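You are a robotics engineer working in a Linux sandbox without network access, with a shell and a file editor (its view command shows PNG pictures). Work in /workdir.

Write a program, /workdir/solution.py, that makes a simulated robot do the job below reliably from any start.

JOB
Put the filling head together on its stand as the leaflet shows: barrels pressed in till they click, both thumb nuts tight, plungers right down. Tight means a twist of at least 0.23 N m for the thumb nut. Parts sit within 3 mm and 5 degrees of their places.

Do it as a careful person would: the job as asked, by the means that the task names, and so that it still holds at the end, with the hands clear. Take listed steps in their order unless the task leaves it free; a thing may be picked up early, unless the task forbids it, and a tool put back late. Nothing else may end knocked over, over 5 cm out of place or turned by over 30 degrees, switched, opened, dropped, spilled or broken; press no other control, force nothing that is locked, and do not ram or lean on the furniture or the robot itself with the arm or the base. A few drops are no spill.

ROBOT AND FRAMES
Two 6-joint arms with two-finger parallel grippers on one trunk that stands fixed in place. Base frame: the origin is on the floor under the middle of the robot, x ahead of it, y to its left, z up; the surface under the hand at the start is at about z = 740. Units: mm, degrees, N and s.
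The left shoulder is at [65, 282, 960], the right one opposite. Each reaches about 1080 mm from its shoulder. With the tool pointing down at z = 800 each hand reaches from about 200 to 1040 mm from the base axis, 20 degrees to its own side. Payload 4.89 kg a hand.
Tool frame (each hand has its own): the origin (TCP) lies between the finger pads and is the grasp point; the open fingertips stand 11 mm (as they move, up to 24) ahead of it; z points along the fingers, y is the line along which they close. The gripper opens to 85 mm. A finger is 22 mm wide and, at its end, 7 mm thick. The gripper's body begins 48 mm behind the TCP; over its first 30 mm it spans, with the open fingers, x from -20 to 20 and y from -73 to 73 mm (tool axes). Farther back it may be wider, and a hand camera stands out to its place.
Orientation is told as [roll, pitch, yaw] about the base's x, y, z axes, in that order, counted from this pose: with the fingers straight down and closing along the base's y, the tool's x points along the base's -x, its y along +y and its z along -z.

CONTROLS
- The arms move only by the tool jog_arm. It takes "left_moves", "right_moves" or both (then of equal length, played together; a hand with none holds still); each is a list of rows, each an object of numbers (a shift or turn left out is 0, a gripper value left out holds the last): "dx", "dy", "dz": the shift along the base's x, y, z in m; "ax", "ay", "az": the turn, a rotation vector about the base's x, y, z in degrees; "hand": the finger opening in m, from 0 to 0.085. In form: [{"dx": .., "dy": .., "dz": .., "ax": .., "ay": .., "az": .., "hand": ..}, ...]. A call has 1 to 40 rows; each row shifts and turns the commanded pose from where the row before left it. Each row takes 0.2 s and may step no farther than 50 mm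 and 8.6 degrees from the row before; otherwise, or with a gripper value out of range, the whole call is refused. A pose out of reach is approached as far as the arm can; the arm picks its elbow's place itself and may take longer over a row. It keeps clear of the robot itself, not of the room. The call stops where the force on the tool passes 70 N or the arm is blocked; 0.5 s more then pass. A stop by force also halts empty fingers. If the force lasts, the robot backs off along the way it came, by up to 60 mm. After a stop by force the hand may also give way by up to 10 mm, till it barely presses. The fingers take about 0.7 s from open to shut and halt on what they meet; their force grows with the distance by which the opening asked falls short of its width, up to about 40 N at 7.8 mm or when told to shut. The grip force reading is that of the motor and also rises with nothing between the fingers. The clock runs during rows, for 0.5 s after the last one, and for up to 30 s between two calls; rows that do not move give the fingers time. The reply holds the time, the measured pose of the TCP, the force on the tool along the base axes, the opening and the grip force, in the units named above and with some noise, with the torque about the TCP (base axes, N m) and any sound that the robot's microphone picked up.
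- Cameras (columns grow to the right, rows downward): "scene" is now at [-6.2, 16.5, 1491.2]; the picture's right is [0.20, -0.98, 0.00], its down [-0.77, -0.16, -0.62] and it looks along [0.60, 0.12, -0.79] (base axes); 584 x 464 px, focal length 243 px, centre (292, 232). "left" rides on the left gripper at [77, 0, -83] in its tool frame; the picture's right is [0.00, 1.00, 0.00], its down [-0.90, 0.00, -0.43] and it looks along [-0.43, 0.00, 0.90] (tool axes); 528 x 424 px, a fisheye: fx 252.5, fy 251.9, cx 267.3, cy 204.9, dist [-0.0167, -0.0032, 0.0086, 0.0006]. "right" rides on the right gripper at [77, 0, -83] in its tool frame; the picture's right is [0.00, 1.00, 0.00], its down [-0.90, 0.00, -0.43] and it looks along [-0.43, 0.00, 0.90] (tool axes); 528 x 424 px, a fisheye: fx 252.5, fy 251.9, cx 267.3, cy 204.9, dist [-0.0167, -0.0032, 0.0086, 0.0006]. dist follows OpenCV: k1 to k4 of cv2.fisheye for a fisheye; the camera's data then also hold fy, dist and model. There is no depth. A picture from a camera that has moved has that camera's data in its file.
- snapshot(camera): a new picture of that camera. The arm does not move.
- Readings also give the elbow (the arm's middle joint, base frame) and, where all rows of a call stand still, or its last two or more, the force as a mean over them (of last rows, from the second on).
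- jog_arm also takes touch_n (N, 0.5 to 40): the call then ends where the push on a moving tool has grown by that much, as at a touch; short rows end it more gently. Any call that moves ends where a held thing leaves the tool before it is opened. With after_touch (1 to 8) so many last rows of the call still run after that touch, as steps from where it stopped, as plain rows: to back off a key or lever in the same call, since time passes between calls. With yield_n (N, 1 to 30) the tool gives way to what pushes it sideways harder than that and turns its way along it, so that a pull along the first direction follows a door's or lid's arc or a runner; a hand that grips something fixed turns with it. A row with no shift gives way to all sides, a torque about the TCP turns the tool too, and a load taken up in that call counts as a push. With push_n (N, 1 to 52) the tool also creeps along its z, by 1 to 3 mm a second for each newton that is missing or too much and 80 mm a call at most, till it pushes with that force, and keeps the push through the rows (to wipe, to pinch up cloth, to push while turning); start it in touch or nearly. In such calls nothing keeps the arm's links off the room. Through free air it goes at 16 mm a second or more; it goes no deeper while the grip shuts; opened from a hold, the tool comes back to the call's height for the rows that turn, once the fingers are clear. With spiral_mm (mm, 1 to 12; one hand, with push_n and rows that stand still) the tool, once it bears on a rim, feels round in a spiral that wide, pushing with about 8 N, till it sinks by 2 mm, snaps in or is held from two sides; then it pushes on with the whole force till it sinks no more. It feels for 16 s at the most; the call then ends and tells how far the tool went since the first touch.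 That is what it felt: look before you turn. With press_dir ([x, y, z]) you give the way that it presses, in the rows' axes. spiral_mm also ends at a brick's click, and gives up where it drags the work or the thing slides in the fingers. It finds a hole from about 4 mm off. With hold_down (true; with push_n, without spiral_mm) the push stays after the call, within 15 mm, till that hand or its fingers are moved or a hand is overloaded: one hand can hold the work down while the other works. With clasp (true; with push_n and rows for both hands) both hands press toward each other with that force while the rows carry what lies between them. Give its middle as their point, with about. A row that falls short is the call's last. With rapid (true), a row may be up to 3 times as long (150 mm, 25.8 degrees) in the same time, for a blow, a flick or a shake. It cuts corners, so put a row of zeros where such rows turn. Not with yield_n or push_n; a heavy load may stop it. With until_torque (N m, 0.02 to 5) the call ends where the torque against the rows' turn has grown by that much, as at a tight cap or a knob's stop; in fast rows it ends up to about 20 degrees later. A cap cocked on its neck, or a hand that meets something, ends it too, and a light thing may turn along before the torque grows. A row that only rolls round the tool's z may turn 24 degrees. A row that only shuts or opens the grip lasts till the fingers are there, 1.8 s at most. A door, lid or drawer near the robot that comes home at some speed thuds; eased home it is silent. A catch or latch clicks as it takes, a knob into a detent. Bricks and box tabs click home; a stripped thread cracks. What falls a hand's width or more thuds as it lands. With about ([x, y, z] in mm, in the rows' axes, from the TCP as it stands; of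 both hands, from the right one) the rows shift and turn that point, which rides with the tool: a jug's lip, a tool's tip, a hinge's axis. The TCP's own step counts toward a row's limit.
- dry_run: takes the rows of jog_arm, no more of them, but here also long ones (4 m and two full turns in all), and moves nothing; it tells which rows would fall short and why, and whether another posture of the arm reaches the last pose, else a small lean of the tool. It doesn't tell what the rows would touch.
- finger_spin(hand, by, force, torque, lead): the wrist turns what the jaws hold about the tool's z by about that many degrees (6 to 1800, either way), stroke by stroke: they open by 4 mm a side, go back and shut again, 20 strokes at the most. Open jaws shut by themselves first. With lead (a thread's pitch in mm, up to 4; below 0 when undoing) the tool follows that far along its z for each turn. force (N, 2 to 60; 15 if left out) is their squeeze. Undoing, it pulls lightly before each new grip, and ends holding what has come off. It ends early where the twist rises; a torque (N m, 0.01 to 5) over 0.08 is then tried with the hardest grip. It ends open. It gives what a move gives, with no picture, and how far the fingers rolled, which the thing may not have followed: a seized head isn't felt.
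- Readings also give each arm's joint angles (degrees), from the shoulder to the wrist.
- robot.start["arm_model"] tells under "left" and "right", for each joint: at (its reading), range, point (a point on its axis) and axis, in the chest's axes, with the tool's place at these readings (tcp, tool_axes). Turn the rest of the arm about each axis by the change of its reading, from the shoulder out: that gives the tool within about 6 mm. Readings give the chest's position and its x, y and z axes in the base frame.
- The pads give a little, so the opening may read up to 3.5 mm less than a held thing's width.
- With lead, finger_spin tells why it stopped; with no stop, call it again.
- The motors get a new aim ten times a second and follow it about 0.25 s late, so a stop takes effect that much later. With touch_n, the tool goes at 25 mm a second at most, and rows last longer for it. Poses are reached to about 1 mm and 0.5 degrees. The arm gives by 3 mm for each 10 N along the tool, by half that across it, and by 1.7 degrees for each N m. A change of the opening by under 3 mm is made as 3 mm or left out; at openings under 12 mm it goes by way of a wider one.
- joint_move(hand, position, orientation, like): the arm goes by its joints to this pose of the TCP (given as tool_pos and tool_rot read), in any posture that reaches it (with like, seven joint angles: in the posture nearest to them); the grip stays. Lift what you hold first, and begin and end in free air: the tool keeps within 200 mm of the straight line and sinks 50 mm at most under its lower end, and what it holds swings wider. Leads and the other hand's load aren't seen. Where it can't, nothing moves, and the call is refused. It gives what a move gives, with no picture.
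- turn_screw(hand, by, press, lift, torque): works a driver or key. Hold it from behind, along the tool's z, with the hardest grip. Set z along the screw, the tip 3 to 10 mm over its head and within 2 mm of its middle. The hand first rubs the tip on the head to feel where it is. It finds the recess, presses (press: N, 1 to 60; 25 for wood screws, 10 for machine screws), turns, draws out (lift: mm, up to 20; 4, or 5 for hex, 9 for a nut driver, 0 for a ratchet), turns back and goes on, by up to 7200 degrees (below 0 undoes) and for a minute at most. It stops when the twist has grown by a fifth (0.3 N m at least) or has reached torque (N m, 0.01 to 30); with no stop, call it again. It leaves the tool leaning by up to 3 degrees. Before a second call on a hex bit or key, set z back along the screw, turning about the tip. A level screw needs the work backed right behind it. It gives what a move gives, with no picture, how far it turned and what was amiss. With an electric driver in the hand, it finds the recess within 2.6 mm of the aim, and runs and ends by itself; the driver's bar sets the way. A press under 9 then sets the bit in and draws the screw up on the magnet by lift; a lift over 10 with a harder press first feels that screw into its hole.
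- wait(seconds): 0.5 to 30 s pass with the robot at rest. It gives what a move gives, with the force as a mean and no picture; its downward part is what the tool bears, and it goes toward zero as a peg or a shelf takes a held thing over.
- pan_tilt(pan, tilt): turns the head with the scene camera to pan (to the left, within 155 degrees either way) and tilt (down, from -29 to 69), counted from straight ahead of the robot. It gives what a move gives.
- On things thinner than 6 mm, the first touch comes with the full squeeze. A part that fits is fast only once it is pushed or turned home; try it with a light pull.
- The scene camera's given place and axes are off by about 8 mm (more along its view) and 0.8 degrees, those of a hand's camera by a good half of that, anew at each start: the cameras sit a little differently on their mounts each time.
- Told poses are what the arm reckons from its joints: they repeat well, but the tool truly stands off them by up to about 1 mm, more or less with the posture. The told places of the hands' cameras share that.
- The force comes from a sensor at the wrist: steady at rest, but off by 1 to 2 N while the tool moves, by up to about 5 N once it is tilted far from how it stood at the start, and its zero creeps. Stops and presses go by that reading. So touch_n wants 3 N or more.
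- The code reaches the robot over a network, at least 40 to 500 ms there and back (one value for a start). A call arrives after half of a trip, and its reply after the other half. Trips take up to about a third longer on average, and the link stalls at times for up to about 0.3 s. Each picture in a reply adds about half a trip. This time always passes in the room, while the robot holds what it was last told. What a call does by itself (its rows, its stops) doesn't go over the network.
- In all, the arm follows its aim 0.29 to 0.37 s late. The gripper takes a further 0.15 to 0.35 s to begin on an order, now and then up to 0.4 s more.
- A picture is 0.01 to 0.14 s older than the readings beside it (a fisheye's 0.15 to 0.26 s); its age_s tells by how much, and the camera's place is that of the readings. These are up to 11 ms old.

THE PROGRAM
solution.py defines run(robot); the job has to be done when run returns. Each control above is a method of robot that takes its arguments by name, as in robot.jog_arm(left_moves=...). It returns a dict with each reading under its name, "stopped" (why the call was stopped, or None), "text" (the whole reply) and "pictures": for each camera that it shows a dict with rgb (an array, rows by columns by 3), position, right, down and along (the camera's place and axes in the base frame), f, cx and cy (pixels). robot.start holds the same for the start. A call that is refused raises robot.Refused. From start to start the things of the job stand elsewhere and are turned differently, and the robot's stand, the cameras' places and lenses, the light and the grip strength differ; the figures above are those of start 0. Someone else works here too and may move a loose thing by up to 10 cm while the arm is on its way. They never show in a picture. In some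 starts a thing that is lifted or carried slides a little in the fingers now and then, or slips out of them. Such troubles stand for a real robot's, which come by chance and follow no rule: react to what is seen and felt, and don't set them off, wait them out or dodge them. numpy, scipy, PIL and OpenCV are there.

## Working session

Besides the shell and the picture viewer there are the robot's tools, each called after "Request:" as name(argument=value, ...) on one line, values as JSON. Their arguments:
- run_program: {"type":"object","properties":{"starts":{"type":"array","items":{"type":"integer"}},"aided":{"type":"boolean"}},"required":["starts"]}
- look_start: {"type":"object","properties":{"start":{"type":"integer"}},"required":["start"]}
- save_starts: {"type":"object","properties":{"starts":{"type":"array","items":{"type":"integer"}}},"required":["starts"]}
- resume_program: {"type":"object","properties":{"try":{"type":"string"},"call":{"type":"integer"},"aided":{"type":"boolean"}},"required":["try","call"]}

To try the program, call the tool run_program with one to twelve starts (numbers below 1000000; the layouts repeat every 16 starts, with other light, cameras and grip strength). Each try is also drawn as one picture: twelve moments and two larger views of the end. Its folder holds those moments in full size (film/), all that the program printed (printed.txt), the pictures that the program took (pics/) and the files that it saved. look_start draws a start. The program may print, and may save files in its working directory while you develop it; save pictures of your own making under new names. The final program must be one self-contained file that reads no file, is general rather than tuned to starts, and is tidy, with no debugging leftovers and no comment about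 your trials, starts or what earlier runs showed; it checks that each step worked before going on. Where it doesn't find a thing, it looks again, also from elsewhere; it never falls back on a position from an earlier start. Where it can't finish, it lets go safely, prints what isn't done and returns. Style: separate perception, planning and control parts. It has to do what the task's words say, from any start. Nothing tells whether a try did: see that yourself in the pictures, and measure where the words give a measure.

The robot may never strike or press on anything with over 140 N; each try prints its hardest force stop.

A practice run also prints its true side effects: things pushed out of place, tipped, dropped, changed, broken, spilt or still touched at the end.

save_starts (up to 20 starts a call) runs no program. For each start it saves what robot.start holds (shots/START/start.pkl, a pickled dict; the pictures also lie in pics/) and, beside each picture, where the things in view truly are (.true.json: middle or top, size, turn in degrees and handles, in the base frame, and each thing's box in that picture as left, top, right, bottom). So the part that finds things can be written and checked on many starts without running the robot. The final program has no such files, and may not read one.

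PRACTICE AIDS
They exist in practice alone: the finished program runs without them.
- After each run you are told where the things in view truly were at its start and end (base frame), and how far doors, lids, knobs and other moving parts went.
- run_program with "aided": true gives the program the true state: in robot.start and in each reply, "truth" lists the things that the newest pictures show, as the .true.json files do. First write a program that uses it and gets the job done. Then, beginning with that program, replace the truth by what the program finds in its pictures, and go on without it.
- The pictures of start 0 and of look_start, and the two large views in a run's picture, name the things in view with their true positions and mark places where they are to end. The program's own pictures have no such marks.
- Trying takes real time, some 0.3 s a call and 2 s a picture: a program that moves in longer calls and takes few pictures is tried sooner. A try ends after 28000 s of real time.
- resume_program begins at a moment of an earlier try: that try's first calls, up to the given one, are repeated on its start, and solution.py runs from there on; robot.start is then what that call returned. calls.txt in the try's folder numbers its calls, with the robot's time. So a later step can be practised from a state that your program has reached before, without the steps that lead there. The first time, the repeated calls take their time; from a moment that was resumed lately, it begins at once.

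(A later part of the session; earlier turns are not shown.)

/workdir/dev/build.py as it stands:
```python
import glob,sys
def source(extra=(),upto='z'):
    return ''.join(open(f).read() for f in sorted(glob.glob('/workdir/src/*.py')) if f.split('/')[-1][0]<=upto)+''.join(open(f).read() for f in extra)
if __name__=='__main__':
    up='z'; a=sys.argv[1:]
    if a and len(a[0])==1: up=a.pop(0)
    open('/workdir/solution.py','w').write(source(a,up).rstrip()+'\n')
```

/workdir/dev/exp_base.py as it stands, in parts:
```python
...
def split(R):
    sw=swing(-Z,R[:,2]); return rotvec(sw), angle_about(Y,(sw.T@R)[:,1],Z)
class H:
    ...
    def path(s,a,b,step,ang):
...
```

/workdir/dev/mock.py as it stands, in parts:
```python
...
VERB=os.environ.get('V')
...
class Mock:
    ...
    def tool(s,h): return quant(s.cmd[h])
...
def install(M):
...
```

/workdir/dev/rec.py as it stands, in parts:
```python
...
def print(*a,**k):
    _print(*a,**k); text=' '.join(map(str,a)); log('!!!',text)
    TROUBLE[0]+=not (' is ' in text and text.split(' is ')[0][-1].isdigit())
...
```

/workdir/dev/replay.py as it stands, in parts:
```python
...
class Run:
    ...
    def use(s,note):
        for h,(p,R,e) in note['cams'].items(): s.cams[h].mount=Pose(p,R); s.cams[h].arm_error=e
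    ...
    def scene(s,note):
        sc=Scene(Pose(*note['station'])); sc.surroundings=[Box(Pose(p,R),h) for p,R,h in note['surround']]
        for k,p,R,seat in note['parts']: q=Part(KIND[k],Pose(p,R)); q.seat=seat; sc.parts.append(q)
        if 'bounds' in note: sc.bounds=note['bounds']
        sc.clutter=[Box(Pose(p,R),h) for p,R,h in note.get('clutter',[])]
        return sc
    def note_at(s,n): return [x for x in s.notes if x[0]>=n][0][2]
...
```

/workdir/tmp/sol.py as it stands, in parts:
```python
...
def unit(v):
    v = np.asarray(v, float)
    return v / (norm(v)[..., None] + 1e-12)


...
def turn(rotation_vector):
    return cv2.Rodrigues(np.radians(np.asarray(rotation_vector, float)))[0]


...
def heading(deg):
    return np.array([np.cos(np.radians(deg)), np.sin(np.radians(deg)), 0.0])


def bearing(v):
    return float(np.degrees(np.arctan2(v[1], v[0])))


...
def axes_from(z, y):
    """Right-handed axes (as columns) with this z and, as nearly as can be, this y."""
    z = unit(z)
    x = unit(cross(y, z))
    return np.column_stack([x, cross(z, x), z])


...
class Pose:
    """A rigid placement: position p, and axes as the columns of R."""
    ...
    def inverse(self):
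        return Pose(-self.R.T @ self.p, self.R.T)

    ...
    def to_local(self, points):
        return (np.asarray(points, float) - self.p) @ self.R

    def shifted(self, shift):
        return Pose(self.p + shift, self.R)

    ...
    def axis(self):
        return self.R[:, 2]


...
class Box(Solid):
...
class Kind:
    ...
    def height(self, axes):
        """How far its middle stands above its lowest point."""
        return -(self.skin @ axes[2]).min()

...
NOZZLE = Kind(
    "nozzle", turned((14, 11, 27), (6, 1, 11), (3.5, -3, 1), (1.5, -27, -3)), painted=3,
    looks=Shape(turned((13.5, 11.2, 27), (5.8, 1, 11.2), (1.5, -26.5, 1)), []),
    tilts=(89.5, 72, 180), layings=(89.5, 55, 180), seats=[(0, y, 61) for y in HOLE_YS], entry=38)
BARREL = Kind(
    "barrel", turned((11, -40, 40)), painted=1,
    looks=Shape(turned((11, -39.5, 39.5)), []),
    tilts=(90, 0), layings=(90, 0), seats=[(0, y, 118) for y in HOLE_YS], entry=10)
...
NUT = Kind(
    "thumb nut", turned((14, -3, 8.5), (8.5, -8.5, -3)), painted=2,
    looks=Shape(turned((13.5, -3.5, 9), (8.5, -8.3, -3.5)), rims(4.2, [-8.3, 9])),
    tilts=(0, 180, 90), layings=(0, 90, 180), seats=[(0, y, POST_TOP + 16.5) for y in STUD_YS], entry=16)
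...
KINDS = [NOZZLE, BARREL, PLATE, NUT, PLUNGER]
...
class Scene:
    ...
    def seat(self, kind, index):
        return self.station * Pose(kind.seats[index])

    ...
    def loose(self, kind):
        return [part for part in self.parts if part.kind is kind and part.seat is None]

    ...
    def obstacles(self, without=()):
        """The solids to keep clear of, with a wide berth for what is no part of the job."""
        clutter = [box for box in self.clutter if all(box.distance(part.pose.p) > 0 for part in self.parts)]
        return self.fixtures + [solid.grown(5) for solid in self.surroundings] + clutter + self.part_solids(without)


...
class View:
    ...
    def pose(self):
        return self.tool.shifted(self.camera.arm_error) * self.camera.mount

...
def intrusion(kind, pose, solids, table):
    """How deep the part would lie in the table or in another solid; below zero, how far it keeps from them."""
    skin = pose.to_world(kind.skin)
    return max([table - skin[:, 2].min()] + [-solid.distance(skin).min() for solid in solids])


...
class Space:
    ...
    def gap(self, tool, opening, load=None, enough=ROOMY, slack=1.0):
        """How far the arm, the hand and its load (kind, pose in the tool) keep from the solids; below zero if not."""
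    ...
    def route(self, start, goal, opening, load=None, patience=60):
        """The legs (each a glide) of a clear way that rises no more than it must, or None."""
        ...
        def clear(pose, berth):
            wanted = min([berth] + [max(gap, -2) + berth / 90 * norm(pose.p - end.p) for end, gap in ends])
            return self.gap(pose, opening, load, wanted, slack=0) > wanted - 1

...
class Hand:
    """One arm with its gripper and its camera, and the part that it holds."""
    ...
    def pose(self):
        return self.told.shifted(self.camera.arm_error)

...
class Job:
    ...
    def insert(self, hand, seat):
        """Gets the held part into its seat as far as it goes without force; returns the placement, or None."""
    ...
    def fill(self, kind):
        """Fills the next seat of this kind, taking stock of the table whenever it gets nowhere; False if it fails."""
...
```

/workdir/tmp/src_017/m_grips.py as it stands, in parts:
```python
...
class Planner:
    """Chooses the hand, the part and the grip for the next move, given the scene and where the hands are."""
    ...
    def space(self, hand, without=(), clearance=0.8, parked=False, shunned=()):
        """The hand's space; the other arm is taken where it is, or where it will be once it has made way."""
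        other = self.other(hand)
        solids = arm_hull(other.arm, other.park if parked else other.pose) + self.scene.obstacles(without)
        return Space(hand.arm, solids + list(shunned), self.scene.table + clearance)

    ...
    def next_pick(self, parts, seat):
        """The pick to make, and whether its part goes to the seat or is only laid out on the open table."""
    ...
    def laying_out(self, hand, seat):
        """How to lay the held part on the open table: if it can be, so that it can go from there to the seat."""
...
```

```bash
cd /workdir && cat src/l_space.py
```

```text
# ======================================================================================================
# Planning: free space
# ======================================================================================================

TRUNK = block(0, 0, 150, 250, 0, 1600)
ROOMY = 14.0

# The balls that stand for an arm: the limb of each, and how far along it. The upper arm may meet the trunk's box.
BALL_LIMBS = np.repeat(np.arange(5), [9, 9, 3, 3, 3])
BALL_SHARES = np.r_[np.linspace(0, 1, 9), np.linspace(0.3, 1, 9), [0, 0.5, 1] * 3]


class Cloud:
    """Points on a body, in small clumps, each clump with the margin that it is given."""

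    def __init__(self, *groups):
        clumps = [(clump, margin) for points, margin in groups for clump in self._split(points)]
        self.points = np.array([np.resize(clump, (20, 3)) for clump, _ in clumps])
        self.margins = np.array([margin for _, margin in clumps])
        self.middles = self.points.mean(axis=1)
        self.radii = norm(self.points - self.middles[:, None]).max(axis=1)

    def _split(self, points):
        if len(points) <= 20:
            return [points]
        ordered = points[np.argsort(points[:, np.ptp(points, axis=0).argmax()], kind="stable")]
        return [clump for half in np.array_split(ordered, 2) for clump in self._split(half)]


def outer_skin(solids, spacing):
    skins = [solid.skin(spacing) for solid in solids]
    return np.vstack([skin[np.all([other.distance(skin) > -0.5 for other in solids], axis=0)] for skin in skins])


@lru_cache(maxsize=None)
def hand_cloud(opening):
    solids = finger_solids(opening)
    tips = [solid for index, solid in enumerate(solids) if index % 5 < 2]
    links = [solid for solid in solids if solid not in tips]
    return Cloud((outer_skin(tips, 4), 0), (outer_skin(links, 8), 2), (outer_skin(PALM_SOLIDS + MOUNTED_SOLIDS, 14), 7))


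@lru_cache(maxsize=None)
def part_cloud(kind):
    return Cloud((kind.skin, 0))


def limb_solids(arm, tool):
    posture = arm.posture(tool, slack=0)
    return [Cylinder(Pose((a + b) / 2, axes_along(b - a)), [radius, radius, norm(b - a) / 2 + radius / 2])
            for a, b, radius in (posture[1] if posture else [])]


def arm_hull(arm, tool):
    """A generous hull of an arm and its hand."""
    hand = placed([post(0, 0, 72, -150, 25), block(70, 0, 42, 28, -135, -68)], tool)
    return hand + [limb.grown(8) for limb in limb_solids(arm, tool)]


class Space:
    """Where one arm may go: within its reach, above the floor and clear of the trunk and the solids."""

    def __init__(self, arm, solids, floor):
        self.arm, self.floor, solids = arm, floor, [TRUNK] + solids
        self.places, self.axes, self.halves, self.round, corners = map(np.array, zip(
            *[(solid.pose.p, solid.pose.R, solid.half, isinstance(solid, Cylinder), solid.corners) for solid in solids]))
        self.low, self.high = corners.min(axis=1), corners.max(axis=1)

    def _distances(self, which, points):
        local = np.abs((points - self.places[which, None]) @ self.axes[which])
        x, y, z = np.moveaxis(local, 2, 0)
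        round_ = self.round[which, None]
        x, y, z = (np.where(round_, np.hypot(x, y), x), y * ~round_, z) - self.halves[which].T[..., None]
        outside = np.sqrt(np.maximum(x, 0) ** 2 + np.maximum(y, 0) ** 2 + np.maximum(z, 0) ** 2)
        return outside + np.minimum(np.maximum(np.maximum(x, y), z), 0)

    def _ball_gaps(self, middles, radii, enough):
        """The solids that come near any of the balls, and each one's gap to each ball."""
        reach = radii[:, None] + enough
        boxed = (self.low < (middles + reach).max(axis=0)) & (self.high > (middles - reach).min(axis=0))
        which = np.flatnonzero(boxed.all(axis=1))
        return which, self._distances(which, middles) - radii

    def body_gap(self, cloud, pose, enough=ROOMY):
        """From a body to the nearest solid, less its margins; enough at the most."""
        which, gaps = self._ball_gaps(pose.to_world(cloud.middles), cloud.radii + cloud.margins, enough)
        solids, clumps = np.nonzero(gaps < enough)
        gaps = self._distances(which[solids], pose.to_world(cloud.points[clumps])) - cloud.margins[clumps, None]
        return gaps.min(initial=enough)

    def gap(self, tool, opening, load=None, enough=ROOMY, slack=1.0):
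        """How far the arm, the hand and its load (kind, pose in the tool) keep from the solids; below zero if not."""
        for cloud, pose in [(hand_cloud(round(opening)), tool)] + ([(part_cloud(load[0]), tool * load[1])] if load else []):
            if ((cloud.points @ pose.R[2]).min(axis=1) - cloud.margins).min() + pose.p[2] < self.floor:
                return -np.inf
            enough = self.body_gap(cloud, pose, enough)
            if enough < -3:
                return enough
        posture = self.arm.posture(tool, slack)
        if posture is None:
            return -np.inf
        starts, ends, radii = (np.array(column)[BALL_LIMBS] for column in zip(*posture[1]))
        middles, radii = starts + BALL_SHARES[:, None] * (ends - starts), radii + 8
        if (middles[:, 2] - radii).min() < self.floor:
            return -np.inf
        which, gaps = self._ball_gaps(middles, radii, enough)
        return gaps[(which > 0)[:, None] | (BALL_LIMBS > 0)].min(initial=enough)

    def gap_along(self, tool, shift, opening, enough):
        """The least gap on a short straight move."""
        for share in np.linspace(1, 0, int(norm(shift) / 10) + 1, endpoint=False):
            enough = self.gap(tool.shifted(share * shift), opening, None, enough)
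            if enough < 0:
                break
        return enough

    def route(self, start, goal, opening, load=None, patience=60):
        """The legs (each a glide) of a clear way that rises no more than it must, or None."""
        ends = [(pose, self.gap(pose, opening, load, slack=0)) for pose in (start, goal)]
        if ends[1][1] < 0:
            return None

        def clear(pose, berth):
            wanted = min([berth] + [max(gap, -2) + berth / 90 * norm(pose.p - end.p) for end, gap in ends])
            return self.gap(pose, opening, load, wanted, slack=0) > wanted - 1

        @lru_cache(maxsize=None)
        def leg(a, b, berth):
            poses = glide(self.arm, a, b) or []
            return poses if all(clear(pose, berth) for pose in poses[1::2] + poses[::2]) else []

        for berth in (ROOMY, ROOMY / 2.5):
            for vias in self._detours(start, goal, patience):
                corners = list(zip([start] + vias, vias + [goal]))
                if all(leg(a, b, berth) for a, b in corners):
                    return [leg(a, b, berth) for a, b in corners]
        return None

    def _detours(self, start, goal, patience):
        yield []
        heights = [self.floor + rise for rise in (80, 120, 160, 200, 250, 310)]
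        raised = {(pose, height): pose.shifted((height - pose.p[2]) * Z) for pose in (start, goal) for height in heights
                  if height > pose.p[2] + 15}
        for height in heights:
            first, last = ([raised[pose, height]] if (pose, height) in raised else [] for pose in (start, goal))
            yield from (first, last, first + last)
        random = np.random.default_rng(2)
        exits, entries = ([[]] + [[pose.shifted(reach * way)] for reach in (30, 70, 130)
                                  for way in (Z, -pose.axis, unit(Z - X))] for pose in (start, goal))
        for attempt in range(patience):
            place = (start.p + goal.p) / 2 + [-80, 0, 0] + random.normal(0, 110, 3)
            place[2] = self.floor + random.uniform(150, 380)
            middle = [Pose(place, hand_axes(tilt_and_roll(random.choice([start, goal]).R)[1]))] * (attempt % 3 > 0)
            yield exits[random.integers(len(exits))] + middle + entries[random.integers(len(entries))]


def viewpoints(camera, point):
    """Tool poses from which the camera sees the point, well clear of the fingers."""
    for distance, yaw, lean in product((230, 300), range(-180, 180, 30), (-55, -40, -25, -5, 15, 35)):
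        axes, ahead = hand_axes(yaw, lean), unit([0.1 if lean < -30 else -0.27, 0, 1])
        yield Pose(point - axes @ (camera.mount.p + distance * ahead), axes)
```

```bash
cd /workdir && cat tmp/t79.py; sed -n 172,300p src/m_grips.py; cat src/k_arm.py | sed -n 1,94p
```

```text
import sys; sys.path.insert(0,'/workdir/dev')
from replay import *
C=pickle.load(open('/workdir/tmp/cases.pkl','rb'))
for i in map(int,sys.argv[1:]):
    c=C[i]; r=Run(c['run']); r.use(c['note']); sc=r.scene(c['note']); V=[r.view(x) for x in c['snaps']]
    part=find_parts(PLATE,sc,V,1,np.array(c['truth'][0]['centre']))[0]; sc.parts.append(part)
    class R: start=r.start
    H=[Hand(R,h,dict(r.start)) for h in('left','right')]; P=Planner(sc,H); t=time.time()
    p=P.next_pick([part],sc.seat(PLATE,0)); print(i,p and (p[0].hand.side,p[1],p[0].part.kind.name,round(p[0].grip.width),part.pose.to_local(p[0].tool.p).round(),round(angle(p[0].tool.axis,-Z)),p[0].opening,p[0].lift),round(time.time()-t,1))
    if not p: t=time.time(); p=P.push([part]); print('  push',p and (p[0],p[1].hand.side,sc.station.to_local(p[1].tool.p),p[1].shift,p[1].tool.axis),round(time.time()-t,1))
def search_pick(space, hand, part, grip, tool, cost):
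    """A search (see cheapest) for how to come to this grip and leave with the part."""
    cost += grip.cost + max(0, angle(tool.axis, -Z) - 35) / 12
    yield cost, None
    shut = space.gap(tool, grip.width, None, 6)
    if shut < TIGHTEST:
        return
    cost += strain(space.arm, tool)
    yield cost + crowding(shut), None
    best = TIGHTEST, None, None
    for opening in sorted({min(grip.width + extra, WIDEST) for extra in (16, 10, 6)}, reverse=True):
        gap = space.gap(tool, opening, None, min(shut, (opening - grip.width) / 2))
        if gap > best[0]:
            gap, approach = way_out(space, tool, opening, gap)
            best = max(best, (gap, opening, approach), key=lambda option: option[0])
    if best[1]:
        yield cost + crowding(best[0]), None
        lift = plan_lift(space, part, tool, grip.width)
        if lift:
            yield cost + crowding(best[0]) + len(lift) - 1, Pick(hand, part, grip, tool, *best[1:], lift)


def search_placement(space, tool, width, short, rise, cost):
    """A search (see cheapest) for how to come down from so high and let go, so far short of this pose."""
    yield cost, None
    end, opening = tool.shifted(short * Z), min(width + RELEASE, WIDEST)
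    gap = space.gap(end, opening, None, 6)
    if gap >= TIGHTEST:
        cost += strain(space.arm, end)
        yield cost + crowding(gap), None
        gap, retreat = way_out(space, end, opening, space.gap_along(end, rise * Z, width, gap))
        if gap >= TIGHTEST:
            yield cost + crowding(gap), Placement(end, short, retreat)


def twist(arm, tool):
    """The cost of a tool that doesn't face the way that comes easiest to the arm."""
    facing = tool.axis if angle(tool.axis, -Z) > 15 else -tool.R[:, 0]
    return abs(wrap(bearing(facing) - bearing(tool.p - arm.base) / 2)) / 90


def best_placement(space, kind, held, seat, near_to=None):
    """The cost and the best way to put a part, held so, into the seat; None if there is none."""
    def search(yaw, short):
        tool = seat.nudged([0, 0, 0, 0, 0, yaw]) * held.inverse()
        cost = norm(rotvec(tool.R @ near_to.R.T)) / 10 if near_to else twist(space.arm, tool)
        return search_placement(space, tool, kind.width, short, kind.entry + 12, cost + short / 5 + 4 * (short > 8))

    return cheapest(search(yaw, short) for yaw in range(0, 360, 15 if kind.round else 180)
                    for short in ((2, 5, 8, NOZZLE_GUIDED) if kind is NOZZLE else (0,)))


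def laying_axes(kind, tilt, held):
    """The axes that a part, held so, can be given on the table at this tilt, with the hand above it."""
    ends = [np.eye(3), turn(180 * X)][:1 + kind.reversible]
    options = [turn(tilt * Y) @ end @ turn(spin * Z) for end in ends for spin in (0, 180)[:1 + (kind.round and tilt > 0)]]
    return [turn(yaw * Z) @ axes for axes in options if (axes @ held.R.T)[2, 2] < -0.35 for yaw in range(0, 360, 30)]


@lru_cache(maxsize=None)
def laying_cost(kind, grip):
    """The cost of a grip for laying the part out: none if it allows the best laying, most if only that on its head."""
    points = hand_cloud(round(min(grip.width + RELEASE, WIDEST))).points.reshape(-1, 3)
    for rank, tilt in enumerate(kind.layings):
        for axes in laying_axes(kind, tilt, grip.tool.inverse())[::12]:
            if (Pose(kind.height(axes) * Z, axes) * grip.tool).to_world(points)[:, 2].min() > 0:
                return 10 * min(rank, 1) + 10 * (tilt == 180)
    return 30


class Planner:
    """Chooses the hand, the part and the grip for the next move, given the scene and where the hands are."""

    def __init__(self, scene, hands):
        self.scene, self.hands = scene, hands
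        self.failed = []

    def other(self, hand):
        return self.hands[hand is self.hands[0]]

    def space(self, hand, without=(), clearance=0.8, parked=False, shunned=()):
        """The hand's space; the other arm is taken where it is, or where it will be once it has made way."""
        other = self.other(hand)
        solids = arm_hull(other.arm, other.park if parked else other.pose) + self.scene.obstacles(without)
        return Space(hand.arm, solids + list(shunned), self.scene.table + clearance)

    def crowded(self, hand, poses):
        """Whether the other arm is in the way of any of these poses."""
        other = self.other(hand)
        space = Space(hand.arm, arm_hull(other.arm, other.pose), 0)
        return any(space.gap(pose, hand.opening, hand.load, 25, slack=0) < 25 for pose in poses)

    def _pick_searches(self, hand, part, only_fitting):
        space = self.space(hand, [part], parked=True)
        across = -hand.sign * self.scene.station.to_local(part.pose.p)[1]
        cost = 0.3 * hand.parked + norm(part.pose.p - hand.arm.base) / 400 + max(0, across) / 200
        frames = aspects(part.kind, part.pose)
        for grip in grips(part.kind):
            for frame, spin in frames if grip.fits or not only_fitting else []:
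                tool = frame * grip.tool
                if tool.axis[2] < -0.42:
                    tried = sum(norm(tool.p - old.p) < 6 and abs(tool.axis @ old.axis) > 0.99 for old in self.failed)
                    extra = spin + 3 * tried + (0 if only_fitting else laying_cost(part.kind, grip))
                    yield space, search_pick(space, hand, part, grip, tool, cost + extra)

    def fitting(self, parts, seat, placements):
        """The cost and the best pick from which one of the parts can go straight to the seat, or None.

        The placements that are worked out on the way are kept, by hand and grip, in the given dict.
        """
        def search(space, picking):
            for cost, pick in picking:
                yield cost, None
                if pick:
                    key = pick.hand, pick.grip
                    if key not in placements:
                        placements[key] = best_placement(space, pick.part.kind, pick.grip.tool.inverse(), seat)
                    if placements[key]:
                        yield cost + placements[key][0], pick

        return cheapest(search(*entry) for hand in self.hands for part in parts
                        for entry in self._pick_searches(hand, part, True))

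    def any_pick(self, parts):
        """The cost and the best pick of one of the parts, whatever the grip, or None."""
        return cheapest(picking for hand in self.hands for part in parts
                        for _, picking in self._pick_searches(hand, part, False))

    def next_pick(self, parts, seat):
# ======================================================================================================
# Planning: reach
# ======================================================================================================

class ArmModel:
    """Closed-form kinematics of one arm, in the posture that it starts in (elbow up)."""

    JOINTS = (0, 1, 3, 4, 5, 6)

    def __init__(self, model, chest):
        point = np.array(model["point"]) + chest
        axis = np.array(model["axis"])
        tool = Pose(np.array(model["tcp"]) + chest, np.array(model["tool_axes"]).T)
        side = unit(axis[1])
        self.base = point[0]
        self.wrist_to_tcp = (tool.p - point[5]) @ tool.axis
        wrist = tool.p - self.wrist_to_tcp * tool.axis
        self.offsets = [(q - self.base) @ side for q in (point[1], point[4], wrist)]
        self.upper, self.fore, self.link = (
            norm(cross(b - a, side))
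            for a, b in ((point[1], point[3]), (point[3], point[4]), (point[4], wrist)))
        self.limits = np.array(model["range"])[list(self.JOINTS)]
        angles, _, own_axes = self._solve(tool)
        self.signs = np.sign(np.sum(axis[list(self.JOINTS)] * own_axes, axis=1))
        self.zeros = np.array(model["at"])[list(self.JOINTS)] - self.signs * angles

    def _solve(self, tool, slack=0.0):
        wrist = tool.p - self.wrist_to_tcp * tool.axis
        flat = (wrist - self.base)[:2]
        if np.hypot(*flat) < abs(self.offsets[2]) + 60 + 30 * slack:
            return None
        azimuth = np.degrees(np.arctan2(flat[1], flat[0]) - np.arcsin(self.offsets[2] / np.hypot(*flat)))
        out, side = heading(azimuth), heading(azimuth + 90)
        link = unit(cross(tool.axis, side))
        knuckle = wrist - self.link * link
        span = knuckle - self.base - self.offsets[2] * side
        reach = norm(span)
        if not 150 < reach < self.upper + self.fore - 2 - 12 * slack:
            return None
        lift = np.arccos((self.upper ** 2 + reach ** 2 - self.fore ** 2) / (2 * self.upper * reach))
        upper = turn(-np.degrees(lift) * side) @ span * (self.upper / reach)
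        angles = np.array([
            azimuth, angle_about(out, upper, side), angle_about(upper, span - upper, side),
            angle_about(span - upper, link, side), angle_about(side, tool.axis, link),
            angle_about(link, tool.R[:, 0], tool.axis)])
        shoulder, fore = (self.base + offset * side for offset in self.offsets[:2])
        outward = np.sign(self.offsets[2]) * side
        limbs = [(shoulder, shoulder + upper, 62), (fore + upper, fore + span, 48),
                 (fore + span - 15 * outward, knuckle, 52), (knuckle - 15 * link, wrist, 52),
                 (wrist - 15 * tool.axis, wrist + 60 * tool.axis, 48)]
        return angles, limbs, np.array([Z, side, side, side, link, tool.axis])

    def posture(self, tool, slack=1.0):
        """Joint angles and limbs (capsules: end, end, radius), or None where the pose is out of reach."""
        solved = self._solve(tool, slack)
        if solved is None:
            return None
        middle = self.limits.mean(axis=1)
        joints = middle + wrap(self.zeros + self.signs * solved[0] - middle)
        if np.any(joints < self.limits[:, 0] + 4 * slack) or np.any(joints > self.limits[:, 1] - 4 * slack):
            return None
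        if abs(abs(joints[4]) - 90) > 70 - 5 * slack:
            return None
        return joints, solved[1]


def tilt_and_roll(axes):
    tilt = swing(-Z, axes[:, 2])
    return rotvec(tilt), angle_about(Y, tilt.T @ axes[:, 1], Z)


def hand_axes(yaw, lean=0.0):
    """Fingers down, with the camera looking along yaw; lean raises the fingers toward that side."""
    return turn(yaw * Z) @ turn(-lean * Y) @ TOOL_DOWN


def glide(arm, start, goal):
    """The poses of a straight move, up to 16 mm and 4 degrees apart; None where the arm can't follow.

    The hand rolls the long way round where the wrist doesn't allow the short one.
    """
    (tilt, roll), (last_tilt, last_roll) = tilt_and_roll(start.R), tilt_and_roll(goal.R)
    short, first = wrap(last_roll - roll), arm.posture(start, slack=0)
    for rolled in (short, short - np.copysign(360, short)):
        count = int(max(norm(goal.p - start.p) / 16, (norm(last_tilt - tilt) + abs(rolled)) / 4)) + 1
        poses = [Pose(start.p + u * (goal.p - start.p),
                      turn(tilt + u * (last_tilt - tilt)) @ hand_axes(roll + u * rolled))
                 for u in np.arange(1, count + 1) / count]
        postures = [first] + [arm.posture(pose, slack=0.5) for pose in poses]
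        if all(postures) and np.abs(np.diff([joints for joints, _ in postures], axis=0)).max() < 25:
            return poses
    return None
```

View /workdir/runs/018_start100/film.png

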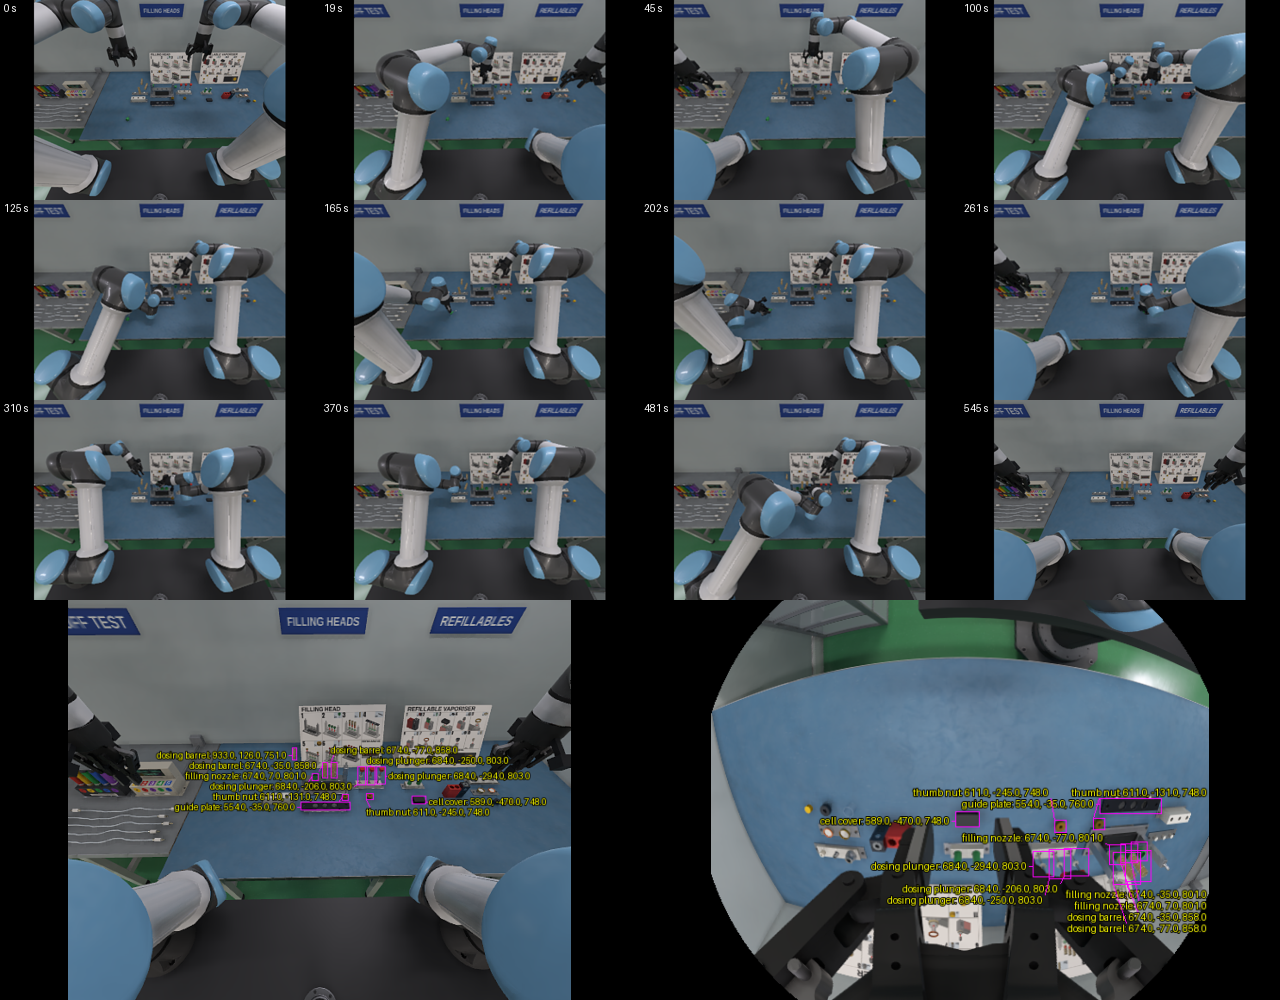

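```bash
cd /workdir && python3 dev/build.py && cat > tmp/t100.py <<'E'
import sys; sys.path.insert(0,'/workdir/dev')
from replay import *
r=Run('018_start100'); note=r.note_at(151); r.use(note); sc=r.scene(note)
class R: start=r.start
def hands(n):
    rd=dict(r.read[n]); H=[Hand(R,h,rd) for h in('left','right')]
    for h in H: h.camera=r.cams[h.side]
    return H
for s in sc.surroundings: print('sur',sc.station.to_local(s.pose.p).round(),s.half.round(),round(bearing(s.pose.R[:,1])))
for s in sc.clutter: print('clu',sc.station.to_local(s.pose.p).round(),s.half.round())
part=sc.loose(BARREL)[0]
H=hands(144); P=Planner(sc,H); h=H[0]
pick,direct=P.next_pick([part],sc.seat(BARREL,2)); goal=pick.tool.shifted(pick.approach)
sp=P.space(h,[None],clearance=6,parked=True)
print(direct,pick.approach,'gap',sp.gap(goal,pick.opening,slack=0),sp.gap(goal,h.opening,slack=0),'axis',goal.axis.round(2),'x',goal.R[:,0].round(2))
for name,w in dict(Z=Z,back=-goal.axis,ZX=unit(Z-X),mX=-X,Y=Y,YX=unit(Y-X),ZY=unit(Z+Y)).items():
    print(name,[round(sp.gap(goal.shifted(d*w),pick.opening,slack=0),1) for d in (10,20,30,50,70,100,130)])
print('route',sp.route(h.pose,goal,pick.opening) is not None, 'start gap',sp.gap(h.pose,pick.opening,slack=0))
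H=hands(154); P=Planner(sc,H); h=H[0]; h.part=part; h.held=hands(153)[0].pose.inverse()*part.pose; h.width=21.1; part.pose=h.pose*h.held
sp=P.space(h,[part],clearance=6,parked=True); g=h.pose
print('held gap',sp.gap(g,h.opening,h.load,slack=0),sp.gap(g,h.opening,None,slack=0))
for name,w in dict(Z=Z,back=-g.axis,ZX=unit(Z-X),mX=-X,Y=Y,YX=unit(Y-X),ZY=unit(Z+Y)).items():
    print(name,[round(sp.gap(g.shifted(d*w),h.opening,h.load,slack=0),1) for d in (10,20,30,50,70,100,130)])
pl=P.laying_out(h,sc.seat(BARREL,2)); goal=pl.tool.shifted(35*Z); print('goal gap',sp.gap(goal,h.opening,h.load,slack=0),goal.p,goal.axis)
print('to park',sp.route(h.pose,h.park,h.opening,h.load) is not None,'park to goal',sp.route(h.park,goal,h.opening,h.load) is not None)
E
OMP_NUM_THREADS=1 python3 tmp/t100.py; sed -n 120,147p src/m_grips.py
```

```text
sur [422.  -0. 750.] [  50. 1500.  750.] 90
sur [200. -96. 133.] [  1. 210. 141.] 91
sur [294. -95. 132.] [  1. 210. 141.] 91
sur [ 189. -606.  133.] [  1. 210. 141.] 90
sur [ 283. -607.  133.] [  1. 210. 141.] 90
clu [-101. -855.   42.] [15. 25. 42.]
clu [ -77. -443.   42.] [11. 17. 42.]
clu [ -51. -613.   42.] [21. 59. 42.]
clu [ -35. -781.   42.] [21. 55. 42.]
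clu [  11. -437.   42.] [19. 55. 42.]
clu [  37. -823.   42.] [25. 57. 42.]
clu [  37. -737.   42.] [21. 27. 42.]
True [ 0.  0. 45.] gap 3.2536865590868036 4.080349760799493 axis [ 0.43 -0.12 -0.9 ] x [-0.9  -0.08 -0.42]
Z [np.float64(-0.2), np.float64(-2.9), np.float64(-5.5), np.float64(-7.6), np.float64(-7.9), np.float64(-7.1), np.float64(-7.1)]
back [np.float64(-2.3), np.float64(-7.9), np.float64(-5.9), np.float64(-6.1), np.float64(-1.1), np.float64(10.0), np.float64(14.0)]
ZX [np.float64(-4.3), np.float64(-7.4), np.float64(-7.5), np.float64(-6.0), np.float64(-2.0), np.float64(12.3), np.float64(14.0)]
mX [np.float64(-4.6), np.float64(-7.8), np.float64(-7.8), np.float64(-7.5), np.float64(-1.7), np.float64(14.0), np.float64(14.0)]
Y [np.float64(5.4), np.float64(8.8), np.float64(14.0), np.float64(14.0), np.float64(14.0), np.float64(14.0), np.float64(14.0)]
YX [np.float64(-1.8), np.float64(-1.1), np.float64(6.1), np.float64(14.0), np.float64(14.0), np.float64(14.0), np.float64(14.0)]
ZY [np.float64(2.4), np.float64(1.6), np.float64(5.9), np.float64(14.0), np.float64(14.0), np.float64(14.0), np.float64(14.0)]
route False start gap 14.0
held gap 14.0 14.0
Z [np.float64(13.9), np.float64(10.5), np.float64(7.1), np.float64(0.5), np.float64(-6.0), np.float64(-7.4), np.float64(-7.9)]
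back [np.float64(14.0), np.float64(11.1), np.float64(7.8), np.float64(1.8), np.float64(-3.1), np.float64(1.2), np.float64(6.5)]
ZX [np.float64(8.6), np.float64(-0.1), np.float64(-8.0), np.float64(-7.1), np.float64(-3.9), np.float64(14.0), np.float64(14.0)]
mX [np.float64(8.2), np.float64(-0.5), np.float64(-7.1), np.float64(-7.3), np.float64(-2.1), np.float64(14.0), np.float64(14.0)]
Y [np.float64(14.0), np.float64(14.0), np.float64(14.0), np.float64(14.0), np.float64(14.0), np.float64(14.0), np.float64(14.0)]
YX [np.float64(12.0), np.float64(6.7), np.float64(8.5), np.float64(14.0), np.float64(14.0), np.float64(14.0), np.float64(14.0)]
ZY [np.float64(14.0), np.float64(14.0), np.float64(14.0), np.float64(14.0), np.float64(14.0), np.float64(14.0), np.float64(14.0)]
goal gap 14.0 [445.01 126.73 802.6 ] [-0.12  0.07 -0.99]
to park True park to goal True

def way_out(space, tool, opening, enough):
    """The gap and the shift of the best short move of the empty hand away from a part."""
    best = -np.inf, None
    for way in (-tool.axis, Z, Z - tool.axis):
        if best[0] < enough - 0.2:
            best = max(best, (space.gap_along(tool, 45 * unit(way), opening, enough), 45 * unit(way)), key=lambda b: b[0])
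    return best


def slips_through(space, part, shifts):
    """Whether the part can be at each of these shifts from where it lies."""
    cloud = part_cloud(part.kind)
    least = space.body_gap(cloud, part.pose, 0.5) - 0.8
    return all(space.body_gap(cloud, part.pose.shifted(shift), 1) > least for shift in shifts)


def plan_lift(space, part, tool, width):
    """The shifts that take a gripped part out of where it lies, or None."""
    if abs(part.pose.axis[2]) > 0.9:
        return [45 * Z]
    for aside in [0 * Z] + [reach * heading(yaw) + 2 * Z for reach in (8, 16, 28) for yaw in range(0, 360, 45)]:
        stops = [share * aside for share in (0.5, 1)] + [aside + rise * Z for rise in range(4, 41, 6)]
        if slips_through(space, part, stops) and all(space.gap(tool.shifted(stop), width, None, 1) > 0 for stop in stops):
            return [aside, 40 * Z] if norm(aside) else [40 * Z]
    return None
```

```bash
cd /workdir && cat dev/mock.py | cut -c1-260; cat dev/par.sh; ls dev
```

```text
"""kinematic mock: python3 dev/mock.py MODE layouts...   MODE: plain | trouble[seed] ; env V=1 verbose"""
from lib import *
import traceback,io,contextlib
VERB=os.environ.get('V')
class Refused(Exception): pass
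def quant(p): return Pose(np.round(p.p),turn(np.round(rotvec(p.R@TOOL_DOWN.T)*2)/2)@TOOL_DOWN)
class Mock:
    Refused=Refused
    def __init__(s,i,seed):
        s.start=pickle.load(open(f'/workdir/shots/{i}/start.pkl','rb')); s.sc=scene_of(i); s.rng=np.random.default_rng(seed or 0); s.trouble=seed is not None
        s.cmd={h:tool_of(s.start,h) for h in('left','right')}; s.w={h:85. for h in s.cmd}; s.held={h:None for h in s.cmd}
        s.arm={h:ArmModel(s.start['arm_model'][h],s.start['chest position']) for h in s.cmd}
        s.t=0; s.n=0; s.snaps=0; s.bad=[]; s.ev=[]; s.cpu=time.process_time(); s.spun={}
    def tool(s,h): return quant(s.cmd[h])
    def reply(s,stopped=None,text=''):
        r=dict(stopped=stopped,text=text,clock=s.t)
        for h in s.cmd:
            t=s.tool(h); r[h+'_tool_pos']=t.p; r[h+'_tool_rot']=Rotation.from_matrix(t.R@TOOL_DOWN.T).as_euler('xyz',degrees=True); r[h+'_width']=s.w[h]
        return r
    def tick(s,dt):
        s.n+=1; s.t+=dt+min(30,time.process_time()-s.cpu)
    def snapshot(s,camera):
        s.tick(.5); s.snaps+=1; s.cpu=time.process_time(); return dict(pictures={camera:{'x':1}})
    def seatz(s,part):
        for k,q in enumerate(part.kind.seats):
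            l=s.sc.seat(part.kind,k).to_local(part.pose.p)
            if np.hypot(*l[:2])<2.2 and abs(part.pose.axis[2])>.995 and l[2]<part.kind.entry+3 and l[2]>-8: return k,l[2]
    def rest(s,part,near_):
        k=part.kind
        for _ in range(300):
            tilt=s.rng.choice(k.tilts if k.round else [0,0,32,-25,90]); R=turn(s.rng.uniform(0,360)*Z)@turn(tilt*Y)
            p=near_+s.rng.normal(0,50,3); p[2]=s.sc.table+k.height(R); pose=Pose(p,R)
            if intrusion(k,pose,s.sc.obstacles([part]),0)<-.3 and s.sc.station.to_local(p)[0]>s.sc.bounds[0,0]+20 and s.sc.station.to_local(p)[0]<110: part.pose=pose; return
    def jog_arm(s,left_moves=None,right_moves=None,touch_n=None):
        h='left' if left_moves else 'right'; rows=left_moves or right_moves; o='right' if left_moves else 'left'
        assert 1<=len(rows)<=40; s.tick(.9); stopped=None; text=''
        for r in rows:
            d=np.array([r.get(k,0) for k in('dx','dy','dz')])*1000; a=np.array([r.get(k,0) for k in('ax','ay','az')])
            assert norm(d)<=50 and norm(a)<=8.6 and 0<=r.get('hand',0)<=.085,r
        hold=s.held[h]
        if s.trouble and not hold and not touch_n and len(rows)>8 and s.rng.random()<.04:
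            loose=[p for p in s.sc.parts if p.seat is None and p.pose.p[2]<s.sc.table+20 and p.kind.round and not any(x and x[0] is p for x in s.held.values())]
            if loose: p=min(loose,key=lambda p:KINDS.index(p.kind)+s.rng.random()); s.rest(p,p.pose.p); s.ev.append('move '+p.kind.name[:4])
        if touch_n==10 and s.w[h]==0 and not hold:
            p=min(s.sc.parts,key=lambda p:norm(p.pose.to_world(p.kind.skin)-s.tool(h).to_world([0,0,24])).min()); d=np.sum([[r.get(k,0) for k in('dx','dy')]+[0] for r in rows],axis=0)*1000
            p.pose=p.pose.shifted(d-3*unit(d)); s.cmd[h]=s.cmd[h].shifted(d); s.ev.append('push'); return s.reply()
        others=placed(finger_solids(round(s.w[o]))+PALM_SOLIDS+MOUNTED_SOLIDS,s.tool(o))+limb_solids(s.arm[o],s.tool(o))
        for r in rows:
            d=np.array([r.get(k,0) for k in('dx','dy','dz')])*1000; a=np.array([r.get(k,0) for k in('ax','ay','az')]); s.t+=.2; hold=s.held[h]
            if 'hand' in r:
                s.t+=1; w=r['hand']*1000; t=s.tool(h)
                if w<s.w[h]:
                    s.w[h]=w
                    for p in s.sc.parts:
                        q=t.to_local(p.pose.to_world(np.vstack([x.skin(1.5) for x in p.kind.solids]))); tip=fingertip(p.kind.width)
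                        q=q[(np.abs(q[:,0])<11)&(q[:,2]<tip+1)&(q[:,2]>tip-37)&(np.abs(q[:,1])<44)]
                        if len(q) and q[:,1].min()<0<q[:,1].max() and np.ptp(q[:,1])>w:
                            s.w[h]=np.ptp(q[:,1]); p.pose=p.pose.shifted(-t.R[:,1]*(q[:,1].max()+q[:,1].min())/2); s.held[h]=(p,t.inverse()*p.pose); p.seat=None
                else:
                    s.w[h]=w
                    if hold: s.held[h]=None; s.settle(hold[0])
                continue
            if not norm(d) and not norm(a): continue
            old=s.cmd[h]; s.cmd[h]=Pose(old.p+d,turn(a)@old.R); t=s.tool(h)
            if s.arm[h].posture(t,0) is None: s.bad.append(f'#{s.n} unreachable')
            sp=Space(s.arm[h],s.sc.solids([hold and hold[0]])+others,s.sc.table-3)
            g=sp.body_gap(hand_cloud(round(s.w[h])),t,3); hit=g<-2.2 or (t.to_world(hand_cloud(round(s.w[h])).points)[...,2].min()<s.sc.table-1)
            if not touch_n and sp.gap(t,s.w[h],None,3,slack=0)<-3: hit=True
            if hold:
                p=hold[0]; was=p.pose; p.pose=t*hold[1]; z=s.seatz(p)
                if z:
                    if z[1]<(4.5 if p.kind is NUT else -.5): hit=True; text='heard: snap' if p.kind is BARREL else ''
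                elif d[2]<0 or not touch_n: hit|=intrusion(p.kind,p.pose,near(s.sc.solids([p])+others,p.pose.p,130),s.sc.table)>(.5 if touch_n else 1.5)
                if s.trouble and not touch_n and s.rng.random()<.012:
                    if s.rng.random()<.5: s.held[h]=(p,t.inverse()*p.pose.shifted(-3*(Z-t.R[:,1]*t.R[2,1]))); s.ev.append('slide '+p.kind.name[:4])
                    else: s.held[h]=None; s.w[h]=0; s.rest(p,p.pose.p); s.ev.append(f'drop {p.kind.name[:4]}{angle(p.pose.axis,Z):.0f}'); stopped='the held thing left the tool'; break
            if hit:
                if touch_n:
                    s.cmd[h]=old; stopped='touch'
                    if hold: p.pose=was
                    else: s.bad.append(f'#{s.n} touch {g:.1f}')
                    break
                s.bad.append(f'#{s.n} HIT {g:.1f}')
        if VERB=='2': print(f'  #{s.n} t{s.t:.0f} {h[0]} {len(rows)} {touch_n}',s.sc.station.to_local(s.tool(h).p).round(),s.w[h],stopped)
        s.cpu=time.process_time(); return s.reply(stopped,text)
    def settle(s,p):
        z=s.seatz(p)
        if z and z[1]<14: p.pose=s.sc.seat(p.kind,z[0]); p.seat=z[0]; return
        k=p.kind; a=angle(p.pose.axis,Z); drop=p.pose.p[2]-k.height(p.pose.R)-s.sc.table
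        if drop>6: s.bad.append(f'#{s.n} released {drop:.0f} high')
        tilt=min(k.tilts+((180,) if k.reversible else ()),key=lambda t:abs(t-a)) if k is not NOZZLE else 89.5
        R=swing(p.pose.axis,turn(bearing(p.pose.axis)*Z)@turn(tilt*Y)@Z)@p.pose.R; p.pose=Pose([*p.pose.p[:2],s.sc.table+k.height(R)],R)
    def finger_spin(s,hand,by,lead,torque):
        s.tick(125); p=s.held[hand][0]; s.held[hand]=None; s.cmd[hand]=s.cmd[hand].shifted(-5*Z); s.w[hand]=41; s.settle(p); s.cpu=time.process_time()
        return s.reply('rose to the torque asked for')
class FakeView:
    def __init__(s,camera,pic,tool,*a): s.pose=tool*camera.mount
def install(M):
    sol.View=FakeView; sol.Evidence=lambda k,*a:k; sol.align_to_stand=lambda v,*a:v
    sol.find_station_roughly=lambda v:(M.sc.station.shifted([4,-3,0]),1.); sol.calibrate=lambda v,r:(M.sc.station,.9)
    def surround(sc,v): sc.bounds=M.sc.bounds; sc.surroundings=M.sc.surroundings
    def clutter(sc,v): sc.clutter=M.sc.clutter
    sol.find_surroundings=surround; sol.find_clutter=clutter
    noisy=lambda pose,k=.25:pose.shifted(M.rng.normal(0,k,3)*[1,1,.3])
    sol.find_parts=lambda k,sc,v,n,around=None:[Part(k,noisy(p.pose)) for p in M.sc.parts if p.kind is k and all(norm(q.pose.p-p.pose.p)>4 for q in sc.parts if q.kind is k)][:n]
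    def nearest(k,pose,far):
        p=min([p for p in M.sc.parts if p.kind is k],key=lambda p:norm(p.pose.p-pose.p)); R=p.pose.R
        if k.round: R=swing(pose.axis,p.pose.axis*(np.sign(p.pose.axis@pose.axis) if k.reversible else 1))@pose.R
        else: R=min([R@turn(a) for a in(0*X,180*X,180*Y,180*Z)],key=lambda R:norm(rotvec(R@pose.R.T)))
        ok=norm(p.pose.p-pose.p)<far and norm(rotvec(R@pose.R.T))<20
        return Fit(noisy(Pose(p.pose.p,R)),.8*ok,.6*ok)
    sol.fit_again=lambda p,v,sc:nearest(p.kind,p.pose,8); sol.fit_held=lambda p,t,v,sc:(M.two.append(len(v)),nearest(p.kind,p.pose,14))[1]; sol.fit_seated=lambda k,pose,rise:nearest(k,pose,k.entry)
    M.two=[]
_np=Planner.next_pick
def np_(s,parts,seat):
    t=time.process_time(); r=_np(s,parts,seat); t=time.process_time()-t; SLOW.append(t)
    if VERB: print(r and f"=== {r[0].part.kind.name} {r[0].hand.side} direct={r[1]} at{s.scene.station.to_local(r[0].part.pose.p).round()} tilt{angle(r[0].part.pose.axis,Z):.0f} slant{angle(r[0].grip.tool.axis,-Z):.0f} w{r[0].grip.width:.0f} cost{r[0].grip.cos
    LAY.append(bool(r and not r[1])); return r
Planner.next_pick=np_
def upset(M,i):
    M.trouble=False
    for p in M.sc.parts:
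        if p.kind in(NUT,PLATE) or M.rng.random()<.35:
            tl=p.kind.tilts; p.kind.tilts=tl[1:] or tl; M.rest(p,M.sc.station.to_world([-60,M.rng.normal(0,120),0])); p.kind.tilts=tl; M.ev.append(f'{p.kind.name[:4]}{angle(p.pose.axis,Z):.0f}')
mode=sys.argv[1]
for i in map(int,sys.argv[2:]):
    M=Mock(i,None if mode=='plain' else int(mode.lstrip('troubleups') or 0)*16+i); install(M); mode.startswith('upset') and upset(M,i); SLOW=[]; LAY=[]; out=io.StringIO(); t=time.time()
    with contextlib.redirect_stdout(sys.stdout if VERB else out):
        try: run(M)
        except Exception: print(traceback.format_exc()[-900:])
    ok=all(p.seat is not None for p in M.sc.parts); L=[l for l in out.getvalue().splitlines() if not(' is ' in l and l[0].isupper() and l.split(' is ')[0][-1].isdigit()) and 'put together' not in l and 'slipped' not in l and "where it was" not in l]
    print(f"{i}: {'ok' if ok else 'FAIL'} t{M.t:.0f} calls{M.n} snaps{M.snaps} lay{sum(LAY)} single{M.two.count(1)}/{len(M.two)} slowest{max(SLOW,default=0):.0f} real{time.time()-t:.0f}",M.ev or '',M.bad[:6] or '',' | '.join(f'{L.count(l)}x {l}' for l in dict.
#!/bin/bash
# par.sh script [args]: runs it on layouts 0-7 and 8-15 in parallel
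export OMP_NUM_THREADS=1; cd /workdir
python3 "$@" 0 1 2 3 4 5 6 7 > tmp/o1.txt 2>&1 & sleep 2; python3 "$@" 8 9 10 11 12 13 14 15 > tmp/o2.txt 2>&1; wait; cat tmp/o1.txt tmp/o2.txt
base0.py
build.py
collect.py
drop.py
ed.py
exp_base.py
fitgeo.py
gr.py
knock.py
lib.py
mk_cases.py
mock.py
mont.py
ortho.py
par.sh
parbg.sh
pk.py
rec.py
replay.py
t_again.py
t_cal.py
t_cases.py
t_coarse.py
t_grip.py
t_held.py
t_margin.py
t_parts.py
t_plan.py
t_seat.py
tc.sh
tri.py
v_bad.py
v_crops.py
v_survey.py
```

```bash
cd /workdir && python3 - <<'E'
s=open('dev/mock.py').read()
a,b=s.split("mode=sys.argv[1]\n")
b="mode=sys.argv[1]\n"+b
open('dev/mock.py','w').write(a+"SLOW=[]; LAY=[]\nif __name__=='__main__':\n"+''.join('    '+l+'\n' for l in b.splitlines()))
E
cat > dev/t_moved.py <<'E'
"""python3 dev/t_moved.py seed count layouts... : one part moved by up to 100 mm to a tight place; only that one is fitted"""
import mock; from mock import *
import copy
def setup(i,seed):
    M=Mock(i,None); install(M); rng=np.random.default_rng(seed*100+i); sc=M.sc
    tents=[Box(Pose((a.pose.p+b.pose.p)/2,axes_from(Z,a.pose.R[:,1])),[97,210,135]) for a,b in zip(sc.surroundings[1::2],sc.surroundings[2::2])]
    loose=[p for p in sc.parts if p.kind in(NOZZLE,BARREL,NUT) and p.pose.p[2]<sc.table+20]
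    for attempt in range(4000):
        p=loose[rng.integers(len(loose))]; k=p.kind
        R=turn(rng.uniform(-60,60)*Z)@p.pose.R; q=p.pose.p+rng.uniform(30,100)*heading(rng.uniform(0,360)); q[2]=sc.table+k.height(R); pose=Pose(q,R)
        if sc.station.to_local(q)[0]<sc.bounds[0,0]+25: continue
        g=-intrusion(k,pose,sc.obstacles([p])+tents,0); gt=-intrusion(k,pose,tents,0)
        if g>2 and (gt<60 if seed%2 and attempt<2000 else g<18): p.pose=pose; break
    n=0
    for kind in KINDS[:KINDS.index(k)+1]:
        for j,o in enumerate([o for o in sc.parts if o.kind is kind and o is not p]): o.pose=sc.seat(kind,j); o.seat=j
    return M,p,g,gt
if __name__=='__main__':
  for i in map(int,sys.argv[3:]):
    for seed in range(int(sys.argv[1]),int(sys.argv[1])+int(sys.argv[2])):
        M,p,g,gt=setup(i,seed); at=M.sc.station.to_local(p.pose.p).round(); t=time.time(); out=io.StringIO(); mock.LAY.clear()
        job=Job(M); job.scene=copy.copy(M.sc); job.scene.parts=[copy.copy(o) for o in M.sc.parts]; job.planner=Planner(job.scene,job.hands)
        with contextlib.redirect_stdout(sys.stdout if VERB else out):
            try: job.fill(p.kind)
            except Exception: print(traceback.format_exc()[-900:])
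        L=[l for l in out.getvalue().splitlines() if not(' is ' in l and l.split(' is ')[0][-1].isdigit())]
        ok=p.seat is not None
        if not ok or L or M.bad or time.time()-t>20: print(f"{i} s{seed}: {'ok' if ok else 'FAIL'} {p.kind.name} at{at} gap{g:.0f} tent{gt:.0f} t{M.t:.0f} lay{sum(mock.LAY)} real{time.time()-t:.0f}",M.ev or '',M.bad[:4] or '',' | '.join(f'{L.count(l)}x {l}' for l in dict.fromkeys(L)),flush=True)
        else: print(end='.',flush=True)
  print()
E
grep -n "def scene_of" -A14 dev/lib.py | cut -c1-220; timeout 560 dev/par.sh dev/t_moved.py 0 4
```

```text
52:def scene_of(i):
53-    sc=pickle.load(open(f'/workdir/tmp/scene{i}.pkl','rb'))
54-    for p in sc.parts: p.kind=[k for k in KINDS if k.name==p.kind][0]
55-    return sc
.........2 s1: ok barrel at[180. 175.  11.] gap52 tent52 t60 lay0 real11   1x Mishap: the left arm has no clear way.
...........5 s1: FAIL barrel at[254. 229.  11.] gap21 tent21 t93 lay4 real32   14x Mishap: the left arm has no clear way.
..........
................................
```

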